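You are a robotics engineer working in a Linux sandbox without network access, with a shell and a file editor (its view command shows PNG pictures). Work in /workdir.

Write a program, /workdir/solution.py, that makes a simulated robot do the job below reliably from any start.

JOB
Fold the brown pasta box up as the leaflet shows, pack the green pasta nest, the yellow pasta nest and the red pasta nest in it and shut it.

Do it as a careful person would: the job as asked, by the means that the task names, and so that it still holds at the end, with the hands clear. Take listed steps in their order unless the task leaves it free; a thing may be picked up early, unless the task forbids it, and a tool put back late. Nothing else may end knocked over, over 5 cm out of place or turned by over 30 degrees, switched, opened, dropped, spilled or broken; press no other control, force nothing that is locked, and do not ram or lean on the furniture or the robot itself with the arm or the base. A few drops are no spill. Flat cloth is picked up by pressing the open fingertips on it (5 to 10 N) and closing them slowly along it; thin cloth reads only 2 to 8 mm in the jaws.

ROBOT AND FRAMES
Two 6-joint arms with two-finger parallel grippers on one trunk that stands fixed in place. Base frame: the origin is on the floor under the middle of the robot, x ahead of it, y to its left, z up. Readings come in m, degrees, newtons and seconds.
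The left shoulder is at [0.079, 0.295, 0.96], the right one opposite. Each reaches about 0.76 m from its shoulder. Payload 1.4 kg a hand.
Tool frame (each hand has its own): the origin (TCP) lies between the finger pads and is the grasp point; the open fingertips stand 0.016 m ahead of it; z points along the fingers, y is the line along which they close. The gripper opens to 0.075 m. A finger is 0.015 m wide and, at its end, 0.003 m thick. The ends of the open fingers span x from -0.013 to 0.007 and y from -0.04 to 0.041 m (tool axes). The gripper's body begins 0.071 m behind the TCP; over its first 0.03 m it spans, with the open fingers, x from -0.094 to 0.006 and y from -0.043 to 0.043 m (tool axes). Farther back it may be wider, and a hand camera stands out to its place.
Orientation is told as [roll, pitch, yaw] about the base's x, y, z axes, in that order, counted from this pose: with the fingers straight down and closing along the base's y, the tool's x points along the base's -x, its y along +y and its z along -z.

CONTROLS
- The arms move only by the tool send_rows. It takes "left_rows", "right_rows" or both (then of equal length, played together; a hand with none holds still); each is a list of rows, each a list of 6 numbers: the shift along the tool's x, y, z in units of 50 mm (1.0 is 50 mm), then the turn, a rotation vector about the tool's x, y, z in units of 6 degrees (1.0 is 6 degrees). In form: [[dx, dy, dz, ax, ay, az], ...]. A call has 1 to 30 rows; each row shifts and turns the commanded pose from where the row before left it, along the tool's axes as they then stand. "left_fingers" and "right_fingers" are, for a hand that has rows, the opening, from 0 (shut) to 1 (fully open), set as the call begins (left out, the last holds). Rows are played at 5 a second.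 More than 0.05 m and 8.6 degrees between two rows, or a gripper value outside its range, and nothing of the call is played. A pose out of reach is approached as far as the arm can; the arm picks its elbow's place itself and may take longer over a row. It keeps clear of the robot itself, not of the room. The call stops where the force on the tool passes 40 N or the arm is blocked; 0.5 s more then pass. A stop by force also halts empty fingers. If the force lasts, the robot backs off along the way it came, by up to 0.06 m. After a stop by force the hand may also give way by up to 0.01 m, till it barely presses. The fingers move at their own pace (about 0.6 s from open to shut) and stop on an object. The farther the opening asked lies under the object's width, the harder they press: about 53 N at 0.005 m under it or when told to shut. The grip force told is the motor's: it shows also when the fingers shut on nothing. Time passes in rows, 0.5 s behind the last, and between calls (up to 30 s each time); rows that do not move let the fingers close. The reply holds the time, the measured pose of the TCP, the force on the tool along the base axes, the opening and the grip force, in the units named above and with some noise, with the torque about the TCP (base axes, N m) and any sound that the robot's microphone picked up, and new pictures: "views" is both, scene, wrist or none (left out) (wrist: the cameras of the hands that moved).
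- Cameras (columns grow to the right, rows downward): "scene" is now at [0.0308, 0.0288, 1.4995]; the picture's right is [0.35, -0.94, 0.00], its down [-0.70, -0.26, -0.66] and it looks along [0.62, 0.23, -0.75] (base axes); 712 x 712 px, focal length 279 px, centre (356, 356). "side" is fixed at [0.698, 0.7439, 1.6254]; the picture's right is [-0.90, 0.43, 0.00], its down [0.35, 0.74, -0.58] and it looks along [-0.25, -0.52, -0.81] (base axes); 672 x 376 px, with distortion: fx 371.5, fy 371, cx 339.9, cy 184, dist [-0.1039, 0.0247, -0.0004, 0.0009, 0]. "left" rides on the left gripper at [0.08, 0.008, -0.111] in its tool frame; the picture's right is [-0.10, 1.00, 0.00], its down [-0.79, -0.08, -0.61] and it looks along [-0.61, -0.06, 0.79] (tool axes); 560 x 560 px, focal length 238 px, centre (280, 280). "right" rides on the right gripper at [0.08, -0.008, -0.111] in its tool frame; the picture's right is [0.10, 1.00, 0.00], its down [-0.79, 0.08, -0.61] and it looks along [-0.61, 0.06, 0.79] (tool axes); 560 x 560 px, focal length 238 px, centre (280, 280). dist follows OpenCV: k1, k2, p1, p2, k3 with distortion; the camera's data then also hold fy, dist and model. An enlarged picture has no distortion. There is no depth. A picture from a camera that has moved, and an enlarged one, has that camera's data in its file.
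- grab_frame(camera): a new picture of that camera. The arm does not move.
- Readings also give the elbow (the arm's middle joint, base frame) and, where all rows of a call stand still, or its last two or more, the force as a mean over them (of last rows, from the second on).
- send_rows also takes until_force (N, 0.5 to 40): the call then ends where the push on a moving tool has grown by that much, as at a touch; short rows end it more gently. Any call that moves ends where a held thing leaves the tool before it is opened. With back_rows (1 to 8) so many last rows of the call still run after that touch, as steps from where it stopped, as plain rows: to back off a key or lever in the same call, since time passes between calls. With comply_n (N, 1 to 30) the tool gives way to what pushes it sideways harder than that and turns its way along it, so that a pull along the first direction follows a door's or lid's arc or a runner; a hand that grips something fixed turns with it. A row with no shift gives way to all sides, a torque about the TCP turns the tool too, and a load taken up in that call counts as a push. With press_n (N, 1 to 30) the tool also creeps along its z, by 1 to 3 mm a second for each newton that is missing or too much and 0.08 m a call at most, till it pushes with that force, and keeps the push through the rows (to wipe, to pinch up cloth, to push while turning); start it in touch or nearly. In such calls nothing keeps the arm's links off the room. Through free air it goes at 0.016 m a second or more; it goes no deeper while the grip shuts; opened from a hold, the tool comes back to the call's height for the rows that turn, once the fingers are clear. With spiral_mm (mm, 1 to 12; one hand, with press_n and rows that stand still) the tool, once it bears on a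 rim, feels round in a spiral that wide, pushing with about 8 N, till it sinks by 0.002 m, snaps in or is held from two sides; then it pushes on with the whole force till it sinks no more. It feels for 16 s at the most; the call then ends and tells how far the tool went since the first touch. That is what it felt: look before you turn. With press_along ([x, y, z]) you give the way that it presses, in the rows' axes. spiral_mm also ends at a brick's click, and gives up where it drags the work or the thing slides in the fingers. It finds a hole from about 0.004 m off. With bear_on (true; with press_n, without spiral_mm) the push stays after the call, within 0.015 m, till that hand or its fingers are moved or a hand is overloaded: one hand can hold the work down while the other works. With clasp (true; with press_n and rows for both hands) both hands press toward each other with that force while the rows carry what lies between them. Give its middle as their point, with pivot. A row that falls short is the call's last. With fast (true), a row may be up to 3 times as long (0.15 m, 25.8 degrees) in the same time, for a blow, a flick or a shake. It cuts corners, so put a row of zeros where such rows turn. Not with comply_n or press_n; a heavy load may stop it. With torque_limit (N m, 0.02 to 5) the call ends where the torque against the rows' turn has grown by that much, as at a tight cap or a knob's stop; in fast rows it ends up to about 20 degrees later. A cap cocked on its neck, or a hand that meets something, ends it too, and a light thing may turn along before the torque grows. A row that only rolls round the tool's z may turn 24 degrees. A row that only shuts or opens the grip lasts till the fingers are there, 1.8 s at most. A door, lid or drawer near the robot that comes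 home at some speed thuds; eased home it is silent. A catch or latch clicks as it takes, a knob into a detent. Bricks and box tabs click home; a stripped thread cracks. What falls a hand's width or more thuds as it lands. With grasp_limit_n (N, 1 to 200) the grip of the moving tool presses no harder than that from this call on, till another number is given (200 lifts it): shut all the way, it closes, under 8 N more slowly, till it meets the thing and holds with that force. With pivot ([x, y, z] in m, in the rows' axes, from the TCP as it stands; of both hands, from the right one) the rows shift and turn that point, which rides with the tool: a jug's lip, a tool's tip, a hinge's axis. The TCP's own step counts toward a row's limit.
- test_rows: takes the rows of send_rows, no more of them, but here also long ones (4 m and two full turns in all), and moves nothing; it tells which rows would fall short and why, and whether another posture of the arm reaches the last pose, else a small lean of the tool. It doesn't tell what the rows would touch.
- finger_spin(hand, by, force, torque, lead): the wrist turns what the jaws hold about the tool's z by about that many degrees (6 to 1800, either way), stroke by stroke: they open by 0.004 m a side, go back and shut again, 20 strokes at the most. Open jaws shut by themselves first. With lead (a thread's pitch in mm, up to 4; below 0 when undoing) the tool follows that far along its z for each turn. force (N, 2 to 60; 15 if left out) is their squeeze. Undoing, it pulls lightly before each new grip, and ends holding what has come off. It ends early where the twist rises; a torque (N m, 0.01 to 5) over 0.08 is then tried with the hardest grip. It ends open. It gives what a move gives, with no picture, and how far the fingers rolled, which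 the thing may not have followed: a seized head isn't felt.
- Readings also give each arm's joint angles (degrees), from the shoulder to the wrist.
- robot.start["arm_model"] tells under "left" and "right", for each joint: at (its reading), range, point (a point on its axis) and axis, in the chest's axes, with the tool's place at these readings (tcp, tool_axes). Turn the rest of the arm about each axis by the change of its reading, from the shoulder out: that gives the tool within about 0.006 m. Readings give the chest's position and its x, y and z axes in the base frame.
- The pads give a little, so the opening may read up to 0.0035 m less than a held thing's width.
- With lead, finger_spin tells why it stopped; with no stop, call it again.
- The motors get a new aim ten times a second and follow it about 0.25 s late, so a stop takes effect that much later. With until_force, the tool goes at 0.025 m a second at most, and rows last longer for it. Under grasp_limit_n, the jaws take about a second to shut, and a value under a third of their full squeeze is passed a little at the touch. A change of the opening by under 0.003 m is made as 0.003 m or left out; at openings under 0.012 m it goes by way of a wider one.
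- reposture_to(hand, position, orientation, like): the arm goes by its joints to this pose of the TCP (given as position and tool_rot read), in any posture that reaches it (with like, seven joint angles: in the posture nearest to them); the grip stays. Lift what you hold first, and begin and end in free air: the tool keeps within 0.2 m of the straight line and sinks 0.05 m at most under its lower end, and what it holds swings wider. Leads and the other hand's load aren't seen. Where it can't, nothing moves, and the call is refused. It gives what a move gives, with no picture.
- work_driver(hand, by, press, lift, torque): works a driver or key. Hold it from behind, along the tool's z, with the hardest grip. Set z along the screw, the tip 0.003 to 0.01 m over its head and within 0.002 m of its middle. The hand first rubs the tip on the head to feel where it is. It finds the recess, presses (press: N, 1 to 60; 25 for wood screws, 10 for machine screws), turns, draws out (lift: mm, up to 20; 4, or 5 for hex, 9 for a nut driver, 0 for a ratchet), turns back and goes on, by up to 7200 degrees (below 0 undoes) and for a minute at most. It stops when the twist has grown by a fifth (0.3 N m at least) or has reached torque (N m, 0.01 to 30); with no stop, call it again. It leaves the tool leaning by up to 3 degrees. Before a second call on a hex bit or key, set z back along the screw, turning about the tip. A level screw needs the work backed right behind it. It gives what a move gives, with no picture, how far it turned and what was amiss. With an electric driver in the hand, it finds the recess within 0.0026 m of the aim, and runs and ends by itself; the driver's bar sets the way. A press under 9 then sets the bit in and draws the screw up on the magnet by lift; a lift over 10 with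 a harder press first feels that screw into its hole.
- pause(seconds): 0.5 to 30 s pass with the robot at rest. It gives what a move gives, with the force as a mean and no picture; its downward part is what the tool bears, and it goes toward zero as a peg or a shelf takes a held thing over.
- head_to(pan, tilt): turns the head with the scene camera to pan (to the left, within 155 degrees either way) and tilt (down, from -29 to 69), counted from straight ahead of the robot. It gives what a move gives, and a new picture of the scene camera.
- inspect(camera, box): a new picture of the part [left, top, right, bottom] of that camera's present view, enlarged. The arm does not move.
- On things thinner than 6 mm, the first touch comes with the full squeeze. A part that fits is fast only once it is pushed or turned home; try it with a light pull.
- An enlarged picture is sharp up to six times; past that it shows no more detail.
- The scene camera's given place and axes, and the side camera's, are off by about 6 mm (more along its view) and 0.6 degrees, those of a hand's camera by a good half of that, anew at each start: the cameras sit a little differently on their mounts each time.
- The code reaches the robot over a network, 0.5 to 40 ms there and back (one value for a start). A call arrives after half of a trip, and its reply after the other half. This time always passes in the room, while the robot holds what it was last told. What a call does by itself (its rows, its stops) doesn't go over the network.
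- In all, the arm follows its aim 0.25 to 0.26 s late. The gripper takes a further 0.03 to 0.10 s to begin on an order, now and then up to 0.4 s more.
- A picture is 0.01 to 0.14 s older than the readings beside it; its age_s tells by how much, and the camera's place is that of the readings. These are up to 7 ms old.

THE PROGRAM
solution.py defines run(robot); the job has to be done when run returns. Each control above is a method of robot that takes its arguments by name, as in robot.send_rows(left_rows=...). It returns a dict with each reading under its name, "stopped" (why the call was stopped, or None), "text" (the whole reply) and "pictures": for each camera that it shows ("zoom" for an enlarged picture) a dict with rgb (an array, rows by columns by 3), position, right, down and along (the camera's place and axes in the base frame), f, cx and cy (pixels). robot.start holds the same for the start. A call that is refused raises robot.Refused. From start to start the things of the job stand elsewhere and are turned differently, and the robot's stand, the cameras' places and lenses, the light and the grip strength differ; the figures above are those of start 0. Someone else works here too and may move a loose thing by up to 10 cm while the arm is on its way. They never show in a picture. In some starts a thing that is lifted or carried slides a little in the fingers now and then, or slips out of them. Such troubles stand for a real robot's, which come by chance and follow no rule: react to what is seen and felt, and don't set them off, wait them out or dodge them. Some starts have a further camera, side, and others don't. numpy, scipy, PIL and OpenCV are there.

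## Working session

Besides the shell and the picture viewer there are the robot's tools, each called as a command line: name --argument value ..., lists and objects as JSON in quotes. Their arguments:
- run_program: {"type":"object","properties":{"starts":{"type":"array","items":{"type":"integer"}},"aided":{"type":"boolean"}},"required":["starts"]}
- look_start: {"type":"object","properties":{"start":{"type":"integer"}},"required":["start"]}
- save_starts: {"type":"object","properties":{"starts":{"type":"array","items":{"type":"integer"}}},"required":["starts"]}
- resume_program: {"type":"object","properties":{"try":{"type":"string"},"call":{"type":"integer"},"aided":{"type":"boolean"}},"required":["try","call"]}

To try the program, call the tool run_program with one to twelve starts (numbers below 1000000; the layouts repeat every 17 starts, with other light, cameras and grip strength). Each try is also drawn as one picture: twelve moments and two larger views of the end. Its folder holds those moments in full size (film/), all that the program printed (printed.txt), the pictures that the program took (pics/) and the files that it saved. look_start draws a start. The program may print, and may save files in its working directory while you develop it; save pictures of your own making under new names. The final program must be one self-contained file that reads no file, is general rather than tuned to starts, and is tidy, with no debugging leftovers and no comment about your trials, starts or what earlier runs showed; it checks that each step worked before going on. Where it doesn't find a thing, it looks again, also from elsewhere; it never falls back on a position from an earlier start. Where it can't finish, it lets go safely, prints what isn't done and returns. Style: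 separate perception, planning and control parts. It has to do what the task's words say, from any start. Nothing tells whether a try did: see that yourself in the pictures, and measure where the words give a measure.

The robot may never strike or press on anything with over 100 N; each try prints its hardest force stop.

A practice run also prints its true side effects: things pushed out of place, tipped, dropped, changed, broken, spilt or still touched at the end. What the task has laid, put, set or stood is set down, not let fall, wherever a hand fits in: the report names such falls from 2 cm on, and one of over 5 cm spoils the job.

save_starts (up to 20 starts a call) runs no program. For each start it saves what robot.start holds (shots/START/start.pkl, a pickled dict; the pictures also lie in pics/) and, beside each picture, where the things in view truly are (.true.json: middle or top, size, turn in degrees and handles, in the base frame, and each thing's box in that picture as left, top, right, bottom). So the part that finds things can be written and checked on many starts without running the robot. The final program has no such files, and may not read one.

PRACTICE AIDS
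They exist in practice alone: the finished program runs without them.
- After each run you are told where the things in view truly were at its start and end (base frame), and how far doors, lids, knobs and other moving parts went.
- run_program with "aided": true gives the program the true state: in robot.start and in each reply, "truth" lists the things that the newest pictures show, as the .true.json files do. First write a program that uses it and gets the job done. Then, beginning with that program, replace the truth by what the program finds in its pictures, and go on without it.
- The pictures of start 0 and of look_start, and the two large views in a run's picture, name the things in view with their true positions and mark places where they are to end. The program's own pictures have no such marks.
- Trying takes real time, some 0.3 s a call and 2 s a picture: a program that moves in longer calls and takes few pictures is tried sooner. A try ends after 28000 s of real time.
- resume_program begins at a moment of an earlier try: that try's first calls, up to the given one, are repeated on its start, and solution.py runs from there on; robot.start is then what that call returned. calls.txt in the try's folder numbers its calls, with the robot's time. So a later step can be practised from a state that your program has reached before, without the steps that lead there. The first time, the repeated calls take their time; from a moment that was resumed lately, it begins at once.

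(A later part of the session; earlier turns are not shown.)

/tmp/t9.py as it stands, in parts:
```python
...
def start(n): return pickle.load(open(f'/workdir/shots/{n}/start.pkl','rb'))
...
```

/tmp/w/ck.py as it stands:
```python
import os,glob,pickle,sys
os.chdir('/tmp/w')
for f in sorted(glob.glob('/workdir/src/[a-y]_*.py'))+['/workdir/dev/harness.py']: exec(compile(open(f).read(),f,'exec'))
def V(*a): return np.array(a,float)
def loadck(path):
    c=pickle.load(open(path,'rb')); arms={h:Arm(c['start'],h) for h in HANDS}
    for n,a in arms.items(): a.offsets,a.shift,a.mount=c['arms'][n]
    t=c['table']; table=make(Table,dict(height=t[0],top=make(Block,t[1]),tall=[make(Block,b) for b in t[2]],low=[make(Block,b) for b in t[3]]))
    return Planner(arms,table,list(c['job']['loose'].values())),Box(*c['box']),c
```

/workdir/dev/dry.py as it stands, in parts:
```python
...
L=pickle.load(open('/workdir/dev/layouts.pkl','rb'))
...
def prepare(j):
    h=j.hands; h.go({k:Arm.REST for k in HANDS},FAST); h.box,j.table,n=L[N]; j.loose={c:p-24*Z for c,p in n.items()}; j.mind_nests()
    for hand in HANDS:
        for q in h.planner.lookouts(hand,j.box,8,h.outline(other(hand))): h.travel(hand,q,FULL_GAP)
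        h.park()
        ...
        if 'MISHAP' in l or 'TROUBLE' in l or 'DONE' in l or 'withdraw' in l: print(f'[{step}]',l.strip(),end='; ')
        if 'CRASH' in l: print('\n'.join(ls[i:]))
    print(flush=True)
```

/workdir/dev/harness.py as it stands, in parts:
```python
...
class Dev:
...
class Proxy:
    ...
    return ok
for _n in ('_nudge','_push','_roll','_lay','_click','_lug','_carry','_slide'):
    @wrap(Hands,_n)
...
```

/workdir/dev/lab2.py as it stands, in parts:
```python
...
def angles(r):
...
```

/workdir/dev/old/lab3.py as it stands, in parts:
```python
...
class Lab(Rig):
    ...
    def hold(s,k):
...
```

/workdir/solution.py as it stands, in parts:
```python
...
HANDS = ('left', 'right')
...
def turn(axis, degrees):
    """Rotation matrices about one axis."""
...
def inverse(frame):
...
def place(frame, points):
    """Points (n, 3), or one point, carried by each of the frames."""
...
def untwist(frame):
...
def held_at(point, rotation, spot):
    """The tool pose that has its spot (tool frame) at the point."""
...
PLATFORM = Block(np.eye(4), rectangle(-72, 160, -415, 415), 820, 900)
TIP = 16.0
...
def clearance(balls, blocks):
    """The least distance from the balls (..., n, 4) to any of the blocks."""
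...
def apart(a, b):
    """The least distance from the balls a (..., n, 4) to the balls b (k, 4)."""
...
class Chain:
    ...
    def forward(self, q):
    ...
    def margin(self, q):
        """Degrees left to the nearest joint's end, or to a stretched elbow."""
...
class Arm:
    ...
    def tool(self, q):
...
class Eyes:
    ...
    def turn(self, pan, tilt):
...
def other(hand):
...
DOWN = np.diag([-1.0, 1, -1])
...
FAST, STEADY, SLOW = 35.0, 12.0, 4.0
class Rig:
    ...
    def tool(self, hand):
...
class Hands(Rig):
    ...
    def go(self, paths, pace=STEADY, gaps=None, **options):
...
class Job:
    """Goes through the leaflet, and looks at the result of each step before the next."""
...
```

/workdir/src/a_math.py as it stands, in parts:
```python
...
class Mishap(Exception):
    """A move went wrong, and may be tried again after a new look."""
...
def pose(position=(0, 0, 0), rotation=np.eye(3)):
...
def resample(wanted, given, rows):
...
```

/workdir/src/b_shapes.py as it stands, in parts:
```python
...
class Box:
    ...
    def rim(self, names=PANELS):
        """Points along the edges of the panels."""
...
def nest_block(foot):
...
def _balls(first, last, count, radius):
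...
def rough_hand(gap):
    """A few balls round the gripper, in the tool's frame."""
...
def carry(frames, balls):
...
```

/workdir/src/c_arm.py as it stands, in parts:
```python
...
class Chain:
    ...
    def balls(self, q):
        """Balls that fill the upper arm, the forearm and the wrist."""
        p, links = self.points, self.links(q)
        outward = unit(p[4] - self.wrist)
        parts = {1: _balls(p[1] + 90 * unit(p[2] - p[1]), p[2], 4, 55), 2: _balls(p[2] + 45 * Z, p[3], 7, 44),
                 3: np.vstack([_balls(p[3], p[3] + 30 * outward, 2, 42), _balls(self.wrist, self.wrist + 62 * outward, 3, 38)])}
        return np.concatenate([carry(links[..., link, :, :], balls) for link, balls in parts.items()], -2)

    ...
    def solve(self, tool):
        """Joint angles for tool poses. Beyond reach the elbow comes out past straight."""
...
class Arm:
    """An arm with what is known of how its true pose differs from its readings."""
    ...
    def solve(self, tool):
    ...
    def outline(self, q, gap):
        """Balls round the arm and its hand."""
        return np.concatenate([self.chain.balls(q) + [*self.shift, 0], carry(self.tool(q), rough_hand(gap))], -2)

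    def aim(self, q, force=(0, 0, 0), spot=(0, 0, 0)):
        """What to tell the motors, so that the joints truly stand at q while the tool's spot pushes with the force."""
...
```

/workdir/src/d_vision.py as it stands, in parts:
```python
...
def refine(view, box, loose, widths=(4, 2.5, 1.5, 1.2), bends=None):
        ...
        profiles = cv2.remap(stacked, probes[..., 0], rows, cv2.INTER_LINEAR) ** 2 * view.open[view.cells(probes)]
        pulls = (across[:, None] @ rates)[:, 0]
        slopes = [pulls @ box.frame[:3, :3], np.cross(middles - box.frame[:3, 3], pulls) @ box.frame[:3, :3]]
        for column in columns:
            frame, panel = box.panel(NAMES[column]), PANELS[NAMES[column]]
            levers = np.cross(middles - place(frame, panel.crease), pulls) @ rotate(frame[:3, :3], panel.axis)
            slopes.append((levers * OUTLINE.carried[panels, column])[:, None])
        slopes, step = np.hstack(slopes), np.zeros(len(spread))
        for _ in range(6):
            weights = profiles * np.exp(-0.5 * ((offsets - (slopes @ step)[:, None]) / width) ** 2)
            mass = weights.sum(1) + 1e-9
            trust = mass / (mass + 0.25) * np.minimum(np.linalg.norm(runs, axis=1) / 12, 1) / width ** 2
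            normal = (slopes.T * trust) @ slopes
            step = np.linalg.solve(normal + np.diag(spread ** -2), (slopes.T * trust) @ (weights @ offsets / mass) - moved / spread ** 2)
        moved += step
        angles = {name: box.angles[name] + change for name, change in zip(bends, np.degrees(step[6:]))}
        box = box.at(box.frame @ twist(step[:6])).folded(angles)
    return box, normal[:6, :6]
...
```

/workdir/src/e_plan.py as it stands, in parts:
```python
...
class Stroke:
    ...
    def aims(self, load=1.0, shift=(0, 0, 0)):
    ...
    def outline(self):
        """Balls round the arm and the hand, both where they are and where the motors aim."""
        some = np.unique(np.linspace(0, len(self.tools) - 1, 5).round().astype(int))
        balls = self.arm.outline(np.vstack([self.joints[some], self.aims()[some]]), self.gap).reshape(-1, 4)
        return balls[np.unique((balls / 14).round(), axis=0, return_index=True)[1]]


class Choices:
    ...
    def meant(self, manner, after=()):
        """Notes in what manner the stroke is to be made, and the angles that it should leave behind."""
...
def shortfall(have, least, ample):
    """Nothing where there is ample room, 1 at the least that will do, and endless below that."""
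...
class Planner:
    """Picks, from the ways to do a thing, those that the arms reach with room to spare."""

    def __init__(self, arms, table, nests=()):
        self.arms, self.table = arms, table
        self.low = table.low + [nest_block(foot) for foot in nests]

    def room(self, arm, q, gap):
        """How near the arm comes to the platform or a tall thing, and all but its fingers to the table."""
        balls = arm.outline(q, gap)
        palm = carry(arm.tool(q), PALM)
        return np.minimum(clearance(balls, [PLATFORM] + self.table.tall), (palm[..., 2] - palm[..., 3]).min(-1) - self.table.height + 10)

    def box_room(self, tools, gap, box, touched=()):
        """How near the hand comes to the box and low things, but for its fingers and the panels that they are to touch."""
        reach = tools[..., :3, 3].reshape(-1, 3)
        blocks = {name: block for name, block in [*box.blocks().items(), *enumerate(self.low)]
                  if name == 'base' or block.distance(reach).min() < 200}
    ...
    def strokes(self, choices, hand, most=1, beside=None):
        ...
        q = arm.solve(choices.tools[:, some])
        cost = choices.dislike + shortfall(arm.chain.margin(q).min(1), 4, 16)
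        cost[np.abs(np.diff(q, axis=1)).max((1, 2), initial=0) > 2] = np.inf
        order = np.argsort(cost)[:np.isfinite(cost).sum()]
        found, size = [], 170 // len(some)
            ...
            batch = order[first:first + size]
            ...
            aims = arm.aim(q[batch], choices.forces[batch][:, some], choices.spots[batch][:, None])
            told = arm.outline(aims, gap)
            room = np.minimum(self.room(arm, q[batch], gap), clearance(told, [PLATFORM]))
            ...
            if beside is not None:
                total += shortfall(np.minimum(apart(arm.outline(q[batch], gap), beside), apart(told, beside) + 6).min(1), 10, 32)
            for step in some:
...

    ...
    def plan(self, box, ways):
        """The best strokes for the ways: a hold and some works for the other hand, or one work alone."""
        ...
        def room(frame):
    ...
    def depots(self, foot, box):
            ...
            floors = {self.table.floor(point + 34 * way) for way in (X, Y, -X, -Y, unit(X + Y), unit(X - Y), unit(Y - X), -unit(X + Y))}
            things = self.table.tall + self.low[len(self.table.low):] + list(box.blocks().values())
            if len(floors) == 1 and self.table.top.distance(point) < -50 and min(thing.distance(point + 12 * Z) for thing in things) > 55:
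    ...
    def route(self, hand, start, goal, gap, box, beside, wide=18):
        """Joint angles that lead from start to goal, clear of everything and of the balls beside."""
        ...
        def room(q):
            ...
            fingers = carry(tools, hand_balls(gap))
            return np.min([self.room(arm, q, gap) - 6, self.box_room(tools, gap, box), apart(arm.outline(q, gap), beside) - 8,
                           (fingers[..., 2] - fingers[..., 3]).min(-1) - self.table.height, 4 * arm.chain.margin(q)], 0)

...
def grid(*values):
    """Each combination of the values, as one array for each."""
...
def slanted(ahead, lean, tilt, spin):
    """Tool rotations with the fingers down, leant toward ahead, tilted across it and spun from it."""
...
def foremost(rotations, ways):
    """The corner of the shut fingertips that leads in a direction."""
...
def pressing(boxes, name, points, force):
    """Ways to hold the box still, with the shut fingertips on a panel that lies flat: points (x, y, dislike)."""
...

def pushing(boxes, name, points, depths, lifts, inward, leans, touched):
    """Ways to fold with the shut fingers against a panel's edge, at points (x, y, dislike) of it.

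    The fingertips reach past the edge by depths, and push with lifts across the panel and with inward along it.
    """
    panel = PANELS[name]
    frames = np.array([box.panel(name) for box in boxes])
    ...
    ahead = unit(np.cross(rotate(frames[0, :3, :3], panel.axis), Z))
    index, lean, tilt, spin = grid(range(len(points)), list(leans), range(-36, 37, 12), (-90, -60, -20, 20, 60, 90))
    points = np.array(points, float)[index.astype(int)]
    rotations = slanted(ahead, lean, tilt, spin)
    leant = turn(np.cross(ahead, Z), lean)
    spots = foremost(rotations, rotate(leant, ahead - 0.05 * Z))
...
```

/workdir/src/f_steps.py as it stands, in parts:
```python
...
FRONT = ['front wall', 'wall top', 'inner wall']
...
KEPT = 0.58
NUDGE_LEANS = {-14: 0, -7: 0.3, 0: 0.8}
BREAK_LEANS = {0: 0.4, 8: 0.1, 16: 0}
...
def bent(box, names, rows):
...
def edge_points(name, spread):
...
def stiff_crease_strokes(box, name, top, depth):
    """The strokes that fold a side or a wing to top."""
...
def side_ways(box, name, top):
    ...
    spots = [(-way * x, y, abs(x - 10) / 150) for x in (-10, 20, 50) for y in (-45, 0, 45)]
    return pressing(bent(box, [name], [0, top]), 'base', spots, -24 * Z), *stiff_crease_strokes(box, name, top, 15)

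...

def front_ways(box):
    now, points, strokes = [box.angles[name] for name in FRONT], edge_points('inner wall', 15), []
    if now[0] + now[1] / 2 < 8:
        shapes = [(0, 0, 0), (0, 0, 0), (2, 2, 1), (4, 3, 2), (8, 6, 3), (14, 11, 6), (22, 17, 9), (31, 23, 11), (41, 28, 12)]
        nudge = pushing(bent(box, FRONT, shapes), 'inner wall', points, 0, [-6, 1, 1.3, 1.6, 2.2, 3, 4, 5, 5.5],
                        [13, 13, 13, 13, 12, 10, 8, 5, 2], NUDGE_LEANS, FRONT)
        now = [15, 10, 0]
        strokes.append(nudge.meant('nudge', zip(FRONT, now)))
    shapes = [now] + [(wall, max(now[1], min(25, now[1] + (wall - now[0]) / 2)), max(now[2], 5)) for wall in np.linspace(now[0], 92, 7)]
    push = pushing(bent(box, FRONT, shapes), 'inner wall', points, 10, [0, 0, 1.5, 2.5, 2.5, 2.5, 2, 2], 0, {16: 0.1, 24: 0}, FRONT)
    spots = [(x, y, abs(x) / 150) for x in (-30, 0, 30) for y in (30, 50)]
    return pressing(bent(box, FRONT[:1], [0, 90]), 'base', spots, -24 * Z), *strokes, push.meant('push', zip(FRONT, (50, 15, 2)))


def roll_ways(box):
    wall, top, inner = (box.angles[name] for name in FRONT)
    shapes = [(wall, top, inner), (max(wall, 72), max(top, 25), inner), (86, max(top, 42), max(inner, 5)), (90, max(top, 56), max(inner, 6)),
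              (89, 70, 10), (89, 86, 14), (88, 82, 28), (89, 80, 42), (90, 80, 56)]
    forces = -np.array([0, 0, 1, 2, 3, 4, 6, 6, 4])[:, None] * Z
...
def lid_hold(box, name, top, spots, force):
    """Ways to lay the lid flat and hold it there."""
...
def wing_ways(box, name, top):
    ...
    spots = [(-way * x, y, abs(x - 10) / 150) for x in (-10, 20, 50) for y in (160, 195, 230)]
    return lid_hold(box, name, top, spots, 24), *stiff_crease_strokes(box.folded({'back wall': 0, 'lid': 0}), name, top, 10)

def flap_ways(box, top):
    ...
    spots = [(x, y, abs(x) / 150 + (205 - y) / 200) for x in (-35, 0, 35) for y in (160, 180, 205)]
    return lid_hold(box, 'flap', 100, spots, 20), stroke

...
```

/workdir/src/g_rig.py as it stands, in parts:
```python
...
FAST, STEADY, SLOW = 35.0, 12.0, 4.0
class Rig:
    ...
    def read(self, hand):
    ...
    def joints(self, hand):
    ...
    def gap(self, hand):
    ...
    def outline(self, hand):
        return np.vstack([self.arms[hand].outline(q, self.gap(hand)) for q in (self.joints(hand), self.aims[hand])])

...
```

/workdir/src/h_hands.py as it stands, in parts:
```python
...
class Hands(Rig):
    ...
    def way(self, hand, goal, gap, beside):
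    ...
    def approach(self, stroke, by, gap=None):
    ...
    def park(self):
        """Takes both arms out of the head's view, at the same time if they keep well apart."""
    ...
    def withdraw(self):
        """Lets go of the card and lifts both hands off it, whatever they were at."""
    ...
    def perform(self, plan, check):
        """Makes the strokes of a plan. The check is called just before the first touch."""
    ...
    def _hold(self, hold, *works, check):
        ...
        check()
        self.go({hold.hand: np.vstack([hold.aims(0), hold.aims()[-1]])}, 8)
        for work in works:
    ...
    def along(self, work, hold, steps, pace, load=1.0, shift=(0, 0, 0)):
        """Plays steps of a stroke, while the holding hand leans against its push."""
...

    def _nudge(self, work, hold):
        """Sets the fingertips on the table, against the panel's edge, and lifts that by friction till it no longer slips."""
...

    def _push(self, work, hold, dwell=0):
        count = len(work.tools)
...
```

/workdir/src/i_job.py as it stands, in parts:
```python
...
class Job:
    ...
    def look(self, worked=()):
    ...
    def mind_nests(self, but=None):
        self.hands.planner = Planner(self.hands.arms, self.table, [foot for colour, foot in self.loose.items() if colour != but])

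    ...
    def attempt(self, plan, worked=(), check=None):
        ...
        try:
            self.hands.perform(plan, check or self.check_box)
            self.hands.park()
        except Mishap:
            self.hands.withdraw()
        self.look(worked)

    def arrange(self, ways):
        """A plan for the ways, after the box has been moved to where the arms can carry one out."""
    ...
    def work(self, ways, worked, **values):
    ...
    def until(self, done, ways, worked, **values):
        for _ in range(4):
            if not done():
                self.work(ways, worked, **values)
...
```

```bash
cd /workdir; grep -v '^     \.' runs/058_start9/log.txt | cut -c1-190; grep -E '^(24|16|rss)' runs/058_start26/log.txt | cut -c1-190
```

```text
== 0 finding the blank t=0
  NESTS #39 yellow 595,-269,757 err -1,-1,0; red 531,-207,757 err 0,-1,0; green 663,-331,757 err 1,-1,0;
rss 423 cpu 19.701234975
0 tau [-0.7  0.1 -0.  -0.  -0.1 -0.2] dq [ 0.2 -0.   0.   0.   0.3  0.9] [0.5, -1.4, 1.5] [0.07, 0.03, 0.05] [34.1, 27.9, 0.0, 127.9, 1.3, 78.6, -68.9]
4 tau [-0.3  1.4 -0.1  0.6 -0.1 -0. ] dq [ 0.1  0.   0.3 -0.7  0.2  0.5] [-2.9, 1.3, 8.6] [-0.01, -0.06, 0.06] [34.1, 28.0, 0.0, 128.3, 0.8, 78.5, -69.1]
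8 tau [-0.1  2.7  2.1  0.9 -0.1  0.1] dq [ 0.   0.1 -0.  -0.5  0.2  0.4] [-4.4, 3.0, 12.6] [-0.02, -0.18, -0.03] [34.1, 28.1, 0.0, 128.1, 1.1, 78.4, -69.2]
12 tau [-0.2  4.2  3.6  1.3 -0.1  0.1] dq [ 0.1  0.1 -0.1 -0.4  0.2  0.3] [-3.8, 2.8, 20.4] [-0.11, -0.23, -0.07] [34.1, 28.3, 0.0, 128.0, 1.5, 78.5, -69.2]
16 tau [-0.6  5.2  3.5  1.8 -0.2  0.2] dq [ 0.2  0.2  0.1 -0.7  0.4  0.2] [-5.3, 3.3, 25.2] [-0.16, -0.26, -0.06] [34.2, 28.4, 0.0, 128.4, 1.2, 78.6, -69.2]
20 tau [-0.1  5.5  3.9  2.2 -0.2  0.3] dq [ 0.   0.5  0.3 -0.8  0.4  0.2] [-4.2, 1.7, 25.8] [-0.14, -0.29, -0.06] [34.1, 28.8, 0.0, 128.5, 1.4, 78.6, -69.3]
24 tau [ 0.1  6.8  4.1  2.6 -0.3  0.4] dq [-0.   0.6  0.5 -1.   0.4  0.2] [-5.7, 4.2, 32.2] [-0.22, -0.51, -0.1] [34.0, 28.9, 0.0, 128.7, 1.5, 78.6, -69.3]
0 tau [-1.2 -0.3  0.9 -0.2  0.1  0. ] dq [ 0.3  0.1 -0.2  0.5 -0.2 -0.1] [-3.0, 2.3, 3.8] [0.0, 0.03, -0.04] [33.7, 28.5, 0.0, 126.5, 4.4, 105.9, 73.4]
4 tau [-0.8  1.8 -0.2  0.5  0.  -0.1] dq [ 0.2 -0.1  0.3 -0.4 -0.2  0. ] [-0.8, 0.7, 9.6] [-0.06, -0.01, -0.01] [33.7, 28.4, 0.0, 126.9, 3.8, 106.0, 73.5]
8 tau [-0.5  3.7  1.2  0.9  0.  -0.1] dq [ 0.1 -0.2  0.2 -0.4 -0.2 -0.1] [-1.3, 0.9, 12.6] [-0.11, -0.08, 0.01] [33.6, 28.5, 0.0, 126.9, 3.9, 106.0, 73.4]
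12 tau [-0.1  4.9  1.2  1.4  0.  -0.2] dq [ 0.  -0.1  0.5 -1.  -0.2 -0.1] [-6.1, 3.2, 23.1] [-0.25, -0.24, 0.03] [33.5, 28.6, 0.0, 127.1, 3.7, 105.9, 73.4]
16 tau [ 0.3  6.   3.   1.7  0.  -0.2] dq [-0.1  0.   0.3 -0.7 -0.3 -0.2] [-4.1, 2.8, 24.5] [-0.26, -0.22, 0.02] [33.5, 28.8, 0.0, 127.1, 4.1, 105.9, 73.3]
20 tau [-0.9  6.1  2.5  2.2 -0.  -0.3] dq [ 0.3  0.4  0.6 -0.9 -0.2 -0.1] [-3.6, 3.4, 26.0] [-0.33, -0.26, 0.06] [33.7, 29.2, 0.0, 127.5, 3.9, 106.0, 73.2]
24 tau [-0.1  7.9  4.   2.5 -0.  -0.4] dq [ 0.   0.3  0.5 -0.7 -0.1 -0.1] [-2.5, 1.5, 28.6] [-0.39, -0.36, 0.08] [33.5, 29.3, 0.0, 127.4, 4.3, 106.0, 73.2]
DONE t=103 cpu=20
rss 422 cpu 20.105501904
16 tau [-0.8  5.6  3.1  1.7 -0.2  0.2] dq [ 0.2  0.1  0.2 -0.4  0.4  0.2] [-5.7, 3.4, 23.7] [-0.18, -0.29, -0.08] [34.1, 28.0, 0.0, 128.5, 1.9, 78.7, -68.8]
24 tau [-1.2  7.2  2.4  2.7 -0.3  0.4] dq [ 0.3  0.5  0.9 -1.1  0.5  0.2] [-1.1, 1.7, 24.7] [-0.17, -0.3, -0.1] [34.2, 28.4, 0.0, 129.2, 1.6, 78.8, -68.8]
16 tau [-0.   5.5  3.6  1.7 -0.  -0.3] dq [ 0.   0.1  0.1 -0.6 -0.  -0. ] [-1.8, 1.8, 18.5] [-0.18, -0.16, 0.05] [33.6, 28.5, 0.0, 127.1, 4.4, 106.3, 74.0]
24 tau [ 0.1  7.7  1.7  2.8 -0.1 -0.4] dq [-0.   0.3  1.1 -1.8  0.1 -0. ] [-1.2, 0.5, 24.4] [-0.24, -0.26, 0.03] [33.5, 28.8, 0.0, 127.9, 3.8, 106.3, 73.9]
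```

```bash
cd /workdir && grep -n '== 5 ' -A22 runs/055_start9/log.txt | cut -c1-220; cat > /tmp/w/f4.py <<'E'
exec(open('/tmp/w/ck.py').read())
pl,box,c=loadck('/workdir/runs/055_start9/ck/122.pkl'); plan=pl.plan(box,functools.partial(ear_ways,name='left back ear',top=160)); hold,w=plan[:2]
print([k.cost for k in plan],hold.hand)
A=hold.arm; B=w.arm
held=np.vstack([A.outline(q,0) for q in (hold.joints[-1],hold.aims()[-1])])
goal=B.solve(pose(12*w.entry+2*Z)@w.tools[0]); way=pl.route(w.hand,Arm.REST,goal,0,w.boxes[0],held); print(np.degrees(way))
qs=resample(np.linspace(0,1,21),np.linspace(0,1,len(way)),way)
for q in qs:
    o=B.outline(q,0); D=cdist(o[:,:3],held[:,:3])-o[:,3:]-held[:,3]; i,j=np.unravel_index(D.argmin(),D.shape); print(round(D.min()),(int(i),int(j)%len(o)),end='; ')
print(len(o))
E
python /tmp/w/f4.py
```

```text
80:== 5 the left back ear t=280
81-  PLAN lug:l0.0 z(32,-0,-95) 409,66 45
82-     lug
83-    check 0.25/0.33
84-     . 125 l -105,1,38 F1,-0,-2 g32 || 
85-     . 126 l -103,1,35 F-1,-1,2 g2 || L=71
86-     . 127 l -103,1,37 F1,0,-0 g2 || L=72 @407,64,45 tilt1
87-     . 128 l -103,-0,37 F1,0,-1 g32 || 
88-     . 129 l -115,1,73 F-1,-1,2 g32 || 
89-  LOOK #131 t=299 q=0.37 @406,64,45 err -0.3,0.5,0.4 [] cpu 1: L=72 R=73 lf=89 rf=87 lb=-1 rb=-1 T=1
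90-  PLAN hold:r0.1 z(8,2,-100) push:l0.5 z(3,-6,-100) set:l1.3 z(-11,-39,-91)
91-    check 0.34/0.37
92-     . 134 r -45,-109,-0 F0,0,-10 || 
93-     push
94-   !! left hand out of reach, approached as far as the arm can: row 23 (row 23: the arm would meet the other arm; short by 0.0
95-  MISHAP a pose is out of reach
96-  withdraw
97-     . 136 r -49,-110,49 F1,0,4 || 
98-  LOOK #138 t=319 q=0.37 @406,64,45 err -0.4,0.5,0.4 [L=3] cpu 1: L=72 R=73 lf=89 rf=87 lb=-1 rb=-1 T=1
99-  PLAN hold:r0.1 z(-8,-2,-100) push:l0.5 z(3,-6,-100) set:l1.3 z(-11,-39,-91)
100-    check 0.34/0.37
101-     . 141 r -45,-161,-1 F1,0,-9 || 
102-     pushTraceback (most recent call last):
  File "/tmp/w/f4.py", line 2, in <module>
    pl,box,c=loadck('/workdir/runs/055_start9/ck/122.pkl'); plan=pl.plan(box,functools.partial(ear_ways,name='left back ear',top=160)); hold,w=plan[:2]
                                                                                                                                               ~~~~^^^^
TypeError: 'NoneType' object is not subscriptable
```

```bash
cd /workdir && sed -n 103,118p runs/055_start9/log.txt | cut -c1-200; sed -i 's/122.pkl/131.pkl/' /tmp/w/f4.py; cat >> /tmp/w/f4.py <<'E'
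print('hold q',np.degrees(hold.joints[-1]),'work',np.degrees(goal)); print(np.round(o,0)[[int(i)]],held[j]); 
o=B.outline(goal,0); print('n chain',len(B.chain.balls(goal)))
E
python /tmp/w/f4.py
```

```text
   !! left hand out of reach, approached as far as the arm can: row 23 (row 23: the arm would meet the other arm; short by 0.0
  MISHAP a pose is out of reach
  withdraw
     . 143 r -43,-161,49 F0,1,4 || 
  LOOK #145 t=340 q=0.37 @406,64,45 err -0.4,0.4,0.4 [L=3] cpu 1: L=72 R=73 lf=89 rf=87 lb=-1 rb=-1
  PLAN hold:r0.1 z(-2,-8,-100) push:l0.5 z(3,-6,-100) set:l1.3 z(-11,-39,-91)
    check 0.33/0.37
     . 148 r -46,-111,-0 F0,0,-9 || 
     push
     . 150 l -109,116,13 F-1,0,3 | r -47,-110,-0 F-0,0,-9 || L=74 lb=5
     . 151 l -52,85,13 F-2,0,7 | r -46,-110,-1 F0,0,-10 || L=89 lb=86
     . 152 l -90,114,13 F-1,1,5 | r -46,-111,-1 F1,-0,-10 || L=78 lb=41
     set
     . 154 l -81,119,17 F4,6,12 | r -46,-111,-1 F1,-0,-11 || 
     . 155 l -78,32,21 F2,2,5 | r -46,-109,-1 F3,1,-10 || L=71 lb=160
     . 157 l -57,85,15 F4,5,12 | r -46,-110,-1 F0,-0,-9 || lb=93
[np.float64(0.10826446280991736), np.float64(0.5333558968239795), np.float64(1.2523877832821433)] right
[[-50.  -30.  108.   74.   90.    0. ]
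 [ 58.2  20.6 117.7  38.5  92.5 -41.9]
 [ 58.2  26.3 120.7  29.9  92.5 -41.9]]
367 (2, 3); 385 (2, 3); 392 (26, 12); 335 (26, 12); 274 (26, 12); 213 (26, 12); 160 (26, 12); 118 (15, 12); 64 (15, 9); 41 (15, 8); 64 (12, 6); 64 (12, 6); 65 (12, 6); 66 (12, 6); 67 (12, 6); 68 (12, 6); 69 (12, 6); 70 (12, 6); 72 (12, 6); 73 (12, 6); 75 (12, 6); 33
hold q [ 34.6  61.4  60.2  53.9  87.9 -25.4] work [ 58.2  26.3 120.7  29.9  92.5 -41.9]
[[ 239.    3. 1023.   42.]] [ 339.7 -104.8 1087.8   44. ]
n chain 16
```

```bash
cd /workdir && cat > dev/x4.py <<'E'
def extra(j):
    h=j.hands; rnd=np.random.default_rng(int(j.hands.reply['left_position'][0]*1e4)); out=[]
    def sample(arm,n,centre,spread):
        lean,heading,spin=rnd.uniform((0,-130,-180),(45,130,180),(n,3)).T
        T=held_at(centre+rnd.uniform(-1,1,(n,3))*spread,turn(Z,heading)@turn(Y,-lean)@turn(Z,spin)@DOWN,TIP*Z); q=arm.solve(T)
        q=q[arm.chain.margin(q)>8]; return q[clearance(arm.outline(q,0),[PLATFORM])>30]
    for still in HANDS:
        mover=other(still); A,B=h.arms[still],h.arms[mover]
        for n in range(6):
            h.go({k:Arm.REST for k in HANDS},FAST,{k:0 for k in HANDS})
            qa=sample(A,200,np.array([410,50,900]),(80,130,20))[0]; h.go({still:qa},FAST,rest=2); held=A.outline(h.read(still),0); tip=place(A.tool(qa),TIP*Z)
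            qs=sample(B,3000,tip,(150,150,50)); d=apart(B.outline(qs,0),held); qs=qs[(d<0)&(d>-35)]; count=0
            for qb in qs:
                mid=qb+[(-0.9 if mover=='right' else 0.9)*(1 if B.chain.forward(qb+[0.1,0,0,0,0,0])[1,3]>B.chain.forward(qb)[1,3] else -1),0,0,0,0,0]
                fine=resample(np.linspace(0,1,200),[0,1],[mid,qb]); d=apart(B.outline(fine,0),held)
                if d[0]<100 or (B.chain.margin(fine)<3).any() or clearance(B.outline(fine,0),[PLATFORM]).min()<20: continue
                a=np.argmax(d<90); b=np.argmax(d<-8) or 199
                path=np.vstack([np.linspace(h.read(mover),fine[0],8)[1:],np.linspace(fine[0],fine[a],3)[1:],np.linspace(fine[a],fine[b],22)[1:]])
                T=B.chain.forward(np.vstack([h.aims[mover],path])); rows=(untwist(inverse(T[:-1])@T[1:])/np.r_[[50]*3,[np.radians(6)]*3]).tolist()
                try: r=h.robot.test_rows(**{mover+'_rows':rows})['text']
                except Exception as e: r='ERR '+str(e)
                out.append((still,h.read(still),path,r)); count+=1
                if count>=22: break
    pickle.dump(out,open('probe.pkl','wb'))
E
cat >> dev/x4.py <<'E'
def run(robot):
    p=Proxy(robot); j=Job(p); Dev.job=j
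    global log
    log=lambda *a:None
    extra(j)
E
(cat src/[a-y]_*.py dev/harness.py dev/x4.py) > solution.py
```

```text
(no output)
```

run_program --starts '[9]'

```text
start 9: the program ran to its end; ended at 126 s after 289 calls; force stops 0; side effects: none; picture: runs/059_start9/film.png
truly, at the start (base frame, m): brown pasta box middle [0.392, 0.069, 0.751], turned 45.0 degrees; green pasta nest middle [0.655, -0.325, 0.771], turned 47.0 degrees; brown pasta box inside top [0.391, 0.07, 0.753], turned 45.0 degrees; yellow pasta nest middle [0.589, -0.264, 0.771], turned 97.0 degrees; red pasta nest middle [0.523, -0.202, 0.771], turned 147.0 degrees; brown pasta box left back ear middle [0.24, 0.058, 0.751], turned to 0.0 degrees (shut 90.0, open 0.0); brown pasta box left side middle [0.31, -0.013, 0.751], turned to 0.0 degrees (shut 90.0, open 0.0); brown pasta box back wall middle [0.321, 0.14, 0.751], turned to -0.0 degrees (shut 90.0, open 0.0); brown pasta box left lid wing middle [0.177, 0.135, 0.751], turned to 0.0 degrees (shut 90.0, open 0.0); brown pasta box lid middle [0.253, 0.208, 0.751], turned to 0.0 degrees (shut 90.0, open 0.0); brown pasta box left front ear middle [0.383, -0.085, 0.751], turned to -0.0 degrees (shut 90.0, open 0.0); brown pasta box front wall middle [0.464, -0.002, 0.751], turned to -0.0 degrees (shut 90.0, open 0.0); pasta board middle [0.589, -0.264, 0.754], turned 47.0 degrees; brown pasta box right back ear middle [0.403, 0.221, 0.751], turned to 0.0 degrees (shut 90.0, open 0.0); brown pasta box wall top middle [0.483, -0.022, 0.751], turned to -0.0 degrees (shut 90.0, open 0.0); brown pasta box lid flap middle [0.189, 0.272, 0.751], turned to 0.0 degrees (shut 90.0, open 0.0)
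truly, at the end (base frame, m): brown pasta box middle [0.392, 0.069, 0.751], turned 45.0 degrees; green pasta nest middle [0.655, -0.325, 0.771], turned 47.0 degrees; brown pasta box inside top [0.391, 0.07, 0.753], turned 45.0 degrees; yellow pasta nest middle [0.589, -0.264, 0.771], turned 97.0 degrees; red pasta nest middle [0.523, -0.202, 0.771], turned 147.0 degrees; brown pasta box left side middle [0.31, -0.013, 0.751], turned to 0.0 degrees (shut 90.0, open 0.0); brown pasta box back wall middle [0.321, 0.14, 0.751], turned to -0.0 degrees (shut 90.0, open 0.0); brown pasta box left back ear middle [0.24, 0.058, 0.751], turned to 0.0 degrees (shut 90.0, open 0.0); brown pasta box front wall middle [0.464, -0.002, 0.751], turned to -0.0 degrees (shut 90.0, open 0.0); brown pasta box left front ear middle [0.383, -0.085, 0.751], turned to -0.0 degrees (shut 90.0, open 0.0); brown pasta box wall top middle [0.483, -0.022, 0.751], turned to -0.0 degrees (shut 90.0, open 0.0); brown pasta box right side middle [0.474, 0.151, 0.751], turned to 0.0 degrees (shut 90.0, open 0.0); brown pasta box right back ear middle [0.403, 0.221, 0.751], turned to 0.0 degrees (shut 90.0, open 0.0); brown pasta box inner wall middle [0.502, -0.041, 0.751], turned to 0.0 degrees (shut 90.0, open 0.0); brown pasta box lid middle [0.253, 0.208, 0.751], turned to 0.0 degrees (shut 90.0, open 0.0); brown pasta box left lid wing middle [0.177, 0.135, 0.751], turned to 0.0 degrees (shut 90.0, open 0.0)
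truly, parts that move: brown pasta box left back ear turns from 90 (shut) to 0 (open) degrees: 0 at the start, 0 to 0 on the way, 0 at the end; brown pasta box left side turns from 90 (shut) to 0 (open) degrees: 0 at the start, 0 to 0 on the way, 0 at the end; brown pasta box back wall turns from 90 (shut) to 0 (open) degrees: -0 at the start, -0 to -0 on the way, -0 at the end; brown pasta box left lid wing turns from 90 (shut) to 0 (open) degrees: 0 at the start, 0 to 0 on the way, 0 at the end; brown pasta box lid turns from 90 (shut) to 0 (open) degrees: 0 at the start, 0 to 0 on the way, 0 at the end; brown pasta box left front ear turns from 90 (shut) to 0 (open) degrees: -0 at the start, -0 to -0 on the way, -0 at the end; brown pasta box front wall turns from 90 (shut) to 0 (open) degrees: -0 at the start, -0 to -0 on the way, -0 at the end; brown pasta box right back ear turns from 90 (shut) to 0 (open) degrees: 0 at the start, 0 to 0 on the way, 0 at the end
```

```bash
cd /workdir; python -c "
import pickle
o=pickle.load(open('runs/059_start9/probe.pkl','rb')); print(len(o))
for x in o[:60:12]: print(x[3][:420],'\n')"
```

```text
264
every row is in reach 

right hand would fall short: row 28, 29, 30 (row 28: the arm would meet the other arm; short by 0.007 m and 1.0 degrees; no clear posture reaches the last pose from here; it does with the tool turned by [13.0, 6.0, 5.0] degrees about the base axes) 

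right hand would fall short: row 29, 30 (row 29: the arm would meet the other arm; short by 0.006 m and 1.0 degrees; no clear posture reaches the last pose from here; it does with the tool turned by [7.0, -13.0, -1.0] degrees about the base axes) 

every row is in reach 

every row is in reach 
```

```bash
cd /tmp/w && cat > f5.py <<'E'
exec(open('/tmp/w/ck.py').read()); import re,collections
S=pickle.load(open('/workdir/shots/9/start.pkl','rb')); arms={h:Arm(S,h) for h in HANDS}
o=pickle.load(open('/workdir/runs/059_start9/probe.pkl','rb')); why=collections.Counter(); res=[]
def grp(i): return 'upper' if i<4 else 'fore' if i<11 else 'wrist' if i<16 else 'fing' if i-16 in(0,1,2,3,6,7,8,9) else 'palm' if i-16<12 else 'neck' if i-16<14 else 'cam'
for still,qa,path,txt in o:
    A,B=arms[still],arms[other(still)]; held=A.outline(qa,0); m=re.search(r'\(row (\d+): ([^;]*)',txt); why[m[2] if m else txt[:20]]+=1
    if m and 'other arm' in m[2]:
        r=int(m[1])-1; ob=B.outline(path[r],0); D=cdist(ob[:,:3],held[:,:3])-ob[:,3:]-held[:,3]; i,j=np.unravel_index(D.argmin(),D.shape); res.append((round(D.min()),r,grp(i),grp(j),int(i),int(j)))
print(why); res.sort(reverse=True); print(res[:22]); g=collections.defaultdict(list)
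for d,r,a,b,*_ in res: g[tuple(sorted((a,b)))].append(d)
for k,v in g.items(): print(k,len(v),np.percentile(v,[0,50,100]))
E
python f5.py
```

```text
Counter({'every row is in reac': 148, 'the arm would meet the other arm': 116})
[(13, 25, 'fore', 'wrist', 6, 15), (10, 25, 'wrist', 'wrist', 12, 15), (10, 25, 'fore', 'wrist', 10, 15), (9, 25, 'wrist', 'wrist', 13, 15), (9, 25, 'fore', 'wrist', 10, 15), (9, 25, 'fore', 'wrist', 10, 15), (7, 25, 'cam', 'wrist', 32, 15), (6, 26, 'wrist', 'wrist', 12, 15), (6, 25, 'palm', 'palm', 20, 26), (5, 26, 'wrist', 'wrist', 12, 15), (5, 26, 'palm', 'palm', 20, 20), (5, 25, 'wrist', 'wrist', 15, 15), (5, 25, 'cam', 'wrist', 32, 15), (4, 25, 'palm', 'palm', 26, 27), (3, 27, 'wrist', 'wrist', 15, 15), (3, 26, 'palm', 'wrist', 20, 15), (3, 26, 'palm', 'palm', 26, 26), (3, 26, 'cam', 'wrist', 32, 15), (2, 27, 'wrist', 'wrist', 15, 15), (2, 26, 'wrist', 'wrist', 15, 15), (2, 26, 'palm', 'wrist', 20, 15), (2, 25, 'wrist', 'wrist', 15, 15)]
('fore', 'wrist') 9 [-9.  2. 13.]
('wrist', 'wrist') 57 [-10.  -3.  10.]
('cam', 'wrist') 13 [-9.  0.  7.]
('palm', 'palm') 12 [-9.  -2.5  6. ]
('palm', 'wrist') 17 [-10.  -5.   3.]
('neck', 'wrist') 1 [-3. -3. -3.]
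('neck', 'palm') 3 [-10.  -8.  -4.]
('cam', 'neck') 2 [-4. -4. -4.]
('cam', 'cam') 1 [-5. -5. -5.]
('fing', 'palm') 1 [-7. -7. -7.]
```

```bash
cd /workdir && python - <<'E'
def sub(f,*pairs):
    s=open('src/'+f).read()
    for a,b in zip(pairs[::2],pairs[1::2]):
        assert s.count(a)==1,(f,a,s.count(a)); s=s.replace(a,b)
    open('src/'+f,'w').write(s)
import inspect; open('dev/sub.py','w').write('''def sub(f,*pairs):
    f='/workdir/'+(f if '/' in f else 'src/'+f); s=open(f).read()
    for a,b in zip(pairs[::2],pairs[1::2]):
        assert s.count(a)==1,(f,a,s.count(a)); s=s.replace(a,b)
    open(f,'w').write(s)
''')
sub('c_arm.py',"""3: np.vstack([_balls(p[3], p[3] + 30 * outward, 2, 42), _balls(self.wrist, self.wrist + 62 * outward, 3, 38)])}""",
"""3: np.vstack([_balls(p[3], p[3] + 30 * outward, 2, 42), _balls(self.wrist, self.wrist + 64 * outward, 3, 41)])}""",
"""        return np.concatenate([self.chain.balls(q) + [*self.shift, 0], carry(self.tool(q), rough_hand(gap))], -2)
""","""        return self.told_outline(q, gap) + [*self.shift, 0]

    def told_outline(self, aims, gap):
        \"\"\"Balls round the arm where the robot takes it to be, as it keeps the arms clear of each other.\"\"\"
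        return np.concatenate([self.chain.balls(aims), carry(self.chain.forward(aims), rough_hand(gap))], -2)
""")
sub('e_plan.py',"""        balls = self.arm.outline(np.vstack([self.joints[some], self.aims()[some]]), self.gap).reshape(-1, 4)
""","""        balls = np.vstack([*self.arm.outline(self.joints[some], self.gap), *self.arm.told_outline(self.aims()[some], self.gap)])
""",
"told = arm.outline(aims, gap)","told = arm.told_outline(aims, gap)",
"apart(told, beside) + 6)","apart(told, beside) + 3)",
"""            return np.min([self.room(arm, q, gap) - 6, self.box_room(tools, gap, box), apart(arm.outline(q, gap), beside) - 8,
                           (fingers""","""            both = np.concatenate([arm.outline(q, gap), arm.told_outline(arm.aim(q), gap)], -2)
            return np.min([self.room(arm, q, gap) - 6, self.box_room(tools, gap, box), apart(both, beside) - 8,
                           (fingers""",
"""    \"\"\"Picks, from the ways to do a thing, those that the arms reach with room to spare.\"\"\"

    def __init__(self, arms, table, nests=()):
        self.arms, self.table = arms, table
        self.low = table.low + [nest_block(foot) for foot in nests]
""","""    \"\"\"Picks, from the ways to do a thing, those that the arms reach with room to spare.

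    After failures it is less strict about which is best, so that it does not pick the same one again.
    \"\"\"

    def __init__(self, arms, table):
        self.arms, self.table, self.nests, self.failures = arms, table, [], 0

    @property
    def low(self):
        return self.table.low + self.nests
""",
"""        cost = choices.dislike + shortfall(arm.chain.margin(q).min(1), 4, 16)
""","""        cost = choices.dislike + shortfall(arm.chain.margin(q).min(1), 4, 16)
        cost += min(self.failures, 3) * np.random.default_rng(self.failures).random(len(cost))
""",
"self.table.tall + self.low[len(self.table.low):] + list","self.table.tall + self.nests + list",
"""def pushing(boxes, name, points, depths, lifts, inward, leans, touched):""","""def pushing(boxes, name, points, depths, lifts, inward, leans, touched):""",
"""    The fingertips reach past the edge by depths, and push with lifts across the panel and with inward along it.
""","""    The fingertips reach past the edge by depths, and push with lifts across the panel and with inward along it.
    Where they can't reach past it, only a finger's flat face finds a hold.
""",
"""    index, lean, tilt, spin = grid(range(len(points)), list(leans), range(-36, 37, 12), (-90, -60, -20, 20, 60, 90))
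    points = np.array(points, float)[index.astype(int)]
    rotations = slanted(ahead, lean, tilt, spin)
    leant""","""    spins = (-90, -60, -20, 20, 60, 90) if np.any(depths) else (-90, 90)
    index, lean, tilt, spin = grid(range(len(points)), list(leans), range(-36, 37, 12), spins)
    points = np.array(points, float)[index.astype(int)]
    rotations = slanted(ahead, lean, tilt, spin)
    leant""")
sub('g_rig.py',"""        return np.vstack([self.arms[hand].outline(q, self.gap(hand)) for q in (self.joints(hand), self.aims[hand])])""",
"""        arm, gap = self.arms[hand], self.gap(hand)
        return np.vstack([arm.outline(self.joints(hand), gap), arm.told_outline(self.aims[hand], gap)])""")
sub('f_steps.py',"'base', spots, -24 * Z), *stiff_crease_strokes(box, name, top, 15)","'base', spots, -20 * Z), *stiff_crease_strokes(box, name, top, 15)",
"lid_hold(box, name, top, spots, 24)","lid_hold(box, name, top, spots, 20)","lid_hold(box, 'flap', 100, spots, 20)","lid_hold(box, 'flap', 100, spots, 18)",
"NUDGE_LEANS = {-14: 0, -7: 0.3, 0: 0.8}","NUDGE_LEANS = {-14: 0, -10: 0.1, -6: 0.5}")
s=open('src/f_steps.py').read(); a=s.index('def front_ways'); b=s.index('def roll_ways')
s=s[:a]+'''def front_ways(box):
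    """The front wall is raised by the far edge of the inner wall, and the weak crease between them gives on the way."""
    (wall, top, inner), points = (box.angles[name] for name in FRONT), edge_points('inner wall', 15)
    if wall + top / 2 < 8:
        shapes = [(0, 0, 0), (0, 0, 0), (2, 2, 1), (4, 3, 2), (8, 6, 3), (14, 12, 5), (22, 20, 7), (31, 27, 8), (41, 33, 9)]
        stroke = pushing(bent(box, FRONT, shapes), 'inner wall', points, 0, [-6, 1, 1.3, 1.6, 2.2, 3, 4, 5, 5.5],
                         [13, 13, 13, 13, 11, 9, 7, 5, 2], NUDGE_LEANS, FRONT).meant('lift', zip(FRONT, (16, 18, 1)))
    else:
        walls = np.r_[wall, np.linspace(wall, 94, 7)]
        tops = top + np.minimum((walls - wall) / 3, max(25 - top, 13))
        stroke = pushing(bent(box, FRONT, np.c_[walls, tops, inner + (tops - top) / 3]), 'inner wall', points, 14,
                         [0, 0, 1.5, 2.5, 2.5, 2.5, 2, 2], np.r_[0, np.interp(walls + tops, [45, 75], [3, 0])[1:]],
                         {16: 0.2, 24: 0.05, 32: 0}, FRONT).meant('push', zip(FRONT, (50, max(top, 15), inner)))
    spots = [(x, y, abs(x) / 150) for x in (-30, 0, 30) for y in (30, 50)]
    return pressing(bent(box, FRONT[:1], [0, 90]), 'base', spots, -18 * Z), stroke


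'''+s[b:]; open('src/f_steps.py','w').write(s)
s=open('src/h_hands.py').read(); a=s.index('    def _nudge'); b=s.index('    def _push')
s=s[:a]+'''    def _lift(self, work, hold):
        """Sets the fingertips on the table, against the panel's edge, and lifts that by friction. Tells how far they slid."""
        hand, arm, out, last = work.hand, work.arm, work.entry, len(work.tools) - 1
        lowest = foremost(work.tools[:1, :3, :3], -Z)[0]
        self.approach(work, 12 * out + 12 * Z)
        self.go({hand: arm.aim(arm.solve(pose(11 * out) @ work.tools[0]), -9 * Z, work.spot)}, SLOW)
        self.sink = np.clip(place(self.tool(hand), lowest)[2] - self.box.frame[2, 3], -7, 5)
        self.go({hand: arm.aim(arm.solve(pose(self.sink * Z) @ work.tools[0]), -4 * Z - 8 * out, work.spot)}, SLOW)
        self.along(work, hold, [0], 8)
        start = place(self.tool(hand), work.spot)
        self.along(work, hold, range(1, last + 1), 6)
        slip = (work.points[-1] - work.points[0] - place(self.tool(hand), work.spot) + start) @ out
        self.along(work, hold, [last], STEADY, 0, 12 * out)
        return slip

    def _nudge(self, work, hold):
        """Each lift that slips off leaves the edge a little higher, and the next one has a better hold."""
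        if not any(self._lift(work, hold) < 15 for _ in range(4)):
            raise Mishap('the fingers slip off the edge')

'''+s[b:]; s=s.replace("hold.aims()[-1]])}, 8)","hold.aims()[-1]])}, 6)"); open('src/h_hands.py','w').write(s)
sub('i_job.py',"""        self.hands.planner = Planner(self.hands.arms, self.table, [foot for colour, foot in self.loose.items() if colour != but])""",
"""        self.hands.planner.nests = [nest_block(foot) for colour, foot in self.loose.items() if colour != but]""",
"""        try:
            self.hands.perform(plan, check or self.check_box)
            self.hands.park()
        except Mishap:
            self.hands.withdraw()
        self.look(worked)
""","""        hands, before = self.hands, self.box
        try:
            hands.perform(plan, check or self.check_box)
            hands.park()
        except Mishap:
            hands.withdraw()
        self.look(worked)
        changed = np.abs(self.box.rim() - before.rim()).max() > 8
        hands.planner.failures = 0 if changed else hands.planner.failures + 1
""","""        for _ in range(4):
            if not done():""","""        for _ in range(6):
            if not done():""")
sub('dev/harness.py',"j.mind_nests()\n","h.planner=Planner(h.arms,j.table); j.mind_nests()\n","('_nudge','_push'","('_lift','_push'")
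sub('dev/dry.py',"h.box,j.table,n=L[N];","h.box,j.table,n=L[N]; h.planner=Planner(h.arms,j.table);")
E
sed -i 's/return Planner(arms,table,list(c\[.job.\]\[.loose.\].values())),Box/pl=Planner(arms,table); pl.nests=[nest_block(p) for p in c["job"]["loose"].values()]; return pl,Box/' /tmp/w/ck.py; cp /tmp/w/ck.py dev/ck.py
python dev/dry.py 9 3 0 14 2>&1 | cut -c1-400
```

```text
9 calls 1 real 0: CRASH Traceback (most recent call last):
  File "/workdir/dev/harness.py", line 119, in develop
    Dev.step=i; log(f'== {i} {name} t={Dev.t:.0f}'); step()
                                                     ~~~~^^
  File "/workdir/dev/dry.py", line 21, in prepare
    h=j.hands; h.go({k:Arm.REST for k in HANDS},FAST); h.box,j.table,n=L[N]; j.loose={c:p-24*Z for c,p in n.items()}; j.mind_nests()
                                                                                                                      ~~~~~~~~~~~~^^
  File "/workdir/src/i_job.py", line 81, in mind_nests
    self.hands.planner.nests = [nest_block(foot) for colour, foot in self.loose.items() if colour != but]
    ^^^^^^^^^^^^^^^^^^^^^^^^
AttributeError: 'NoneType' object has no attribute 'nests' and no __dict__ for setting new attributes



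3 calls 1 real 0: CRASH Traceback (most recent call last):
  File "/workdir/dev/harness.py", line 119, in develop
    Dev.step=i; log(f'== {i} {name} t={Dev.t:.0f}'); step()
                                                     ~~~~^^
  File "/workdir/dev/dry.py", line 21, in prepare
    h=j.hands; h.go({k:Arm.REST for k in HANDS},FAST); h.box,j.table,n=L[N]; j.loose={c:p-24*Z for c,p in n.items()}; j.mind_nests()
                                                                                                                      ~~~~~~~~~~~~^^
  File "/workdir/src/i_job.py", line 81, in mind_nests
    self.hands.planner.nests = [nest_block(foot) for colour, foot in self.loose.items() if colour != but]
    ^^^^^^^^^^^^^^^^^^^^^^^^
AttributeError: 'NoneType' object has no attribute 'nests' and no __dict__ for setting new attributes



0 calls 1 real 0: CRASH Traceback (most recent call last):
  File "/workdir/dev/harness.py", line 119, in develop
    Dev.step=i; log(f'== {i} {name} t={Dev.t:.0f}'); step()
                                                     ~~~~^^
  File "/workdir/dev/dry.py", line 21, in prepare
    h=j.hands; h.go({k:Arm.REST for k in HANDS},FAST); h.box,j.table,n=L[N]; j.loose={c:p-24*Z for c,p in n.items()}; j.mind_nests()
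                                                                                                                      ~~~~~~~~~~~~^^
  File "/workdir/src/i_job.py", line 81, in mind_nests
    self.hands.planner.nests = [nest_block(foot) for colour, foot in self.loose.items() if colour != but]
    ^^^^^^^^^^^^^^^^^^^^^^^^
AttributeError: 'NoneType' object has no attribute 'nests' and no __dict__ for setting new attributes



14 calls 1 real 0: CRASH Traceback (most recent call last):
  File "/workdir/dev/harness.py", line 119, in develop
    Dev.step=i; log(f'== {i} {name} t={Dev.t:.0f}'); step()
                                                     ~~~~^^
  File "/workdir/dev/dry.py", line 21, in prepare
    h=j.hands; h.go({k:Arm.REST for k in HANDS},FAST); h.box,j.table,n=L[N]; j.loose={c:p-24*Z for c,p in n.items()}; j.mind_nests()
                                                                                                                      ~~~~~~~~~~~~^^
  File "/workdir/src/i_job.py", line 81, in mind_nests
    self.hands.planner.nests = [nest_block(foot) for colour, foot in self.loose.items() if colour != but]
    ^^^^^^^^^^^^^^^^^^^^^^^^
AttributeError: 'NoneType' object has no attribute 'nests' and no __dict__ for setting new attributes


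Traceback (most recent call last):
  File "<stdin>", line 132, in <module>
  File "<stdin>", line 2, in sub
FileNotFoundError: [Errno 2] No such file or directory: 'src/dev/harness.py'
```

```bash
cd /workdir && python - <<'E'
exec(open('dev/sub.py').read())
sub('dev/harness.py',"j.mind_nests()\n","h.planner=Planner(h.arms,j.table); j.mind_nests()\n","('_nudge','_push'","('_lift','_push'")
sub('dev/dry.py',"h.box,j.table,n=L[N];","h.box,j.table,n=L[N]; h.planner=Planner(h.arms,j.table);","print('\\n'.join(ls[i:]))","print('\\n'.join([x for x in ls[i:] if x.strip(' ^~')][-3:]))")
E
(python dev/dry.py 9 3 1 5 2>&1 | cut -c1-400) & (python dev/dry.py 0 14 2 4 2>&1 | cut -c1-400); wait
```

```text
9 calls 303 real 25: [16 shutting the lid] DONE t=774 cpu=26; 
3 calls 303 real 20: [16 shutting the lid] DONE t=748 cpu=46; 
1 calls 309 real 34: [16 shutting the lid] DONE t=770 cpu=80; 
5 calls 295 real 24: [16 shutting the lid] DONE t=735 cpu=104; 
0 calls 321 real 31: [16 shutting the lid] DONE t=799 cpu=31; 
14 calls 322 real 44: [16 shutting the lid] DONE t=786 cpu=75; 
2 calls 300 real 25: [16 shutting the lid] DONE t=745 cpu=100; 
4 calls 305 real 19: [16 shutting the lid] DONE t=743 cpu=119; 
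```

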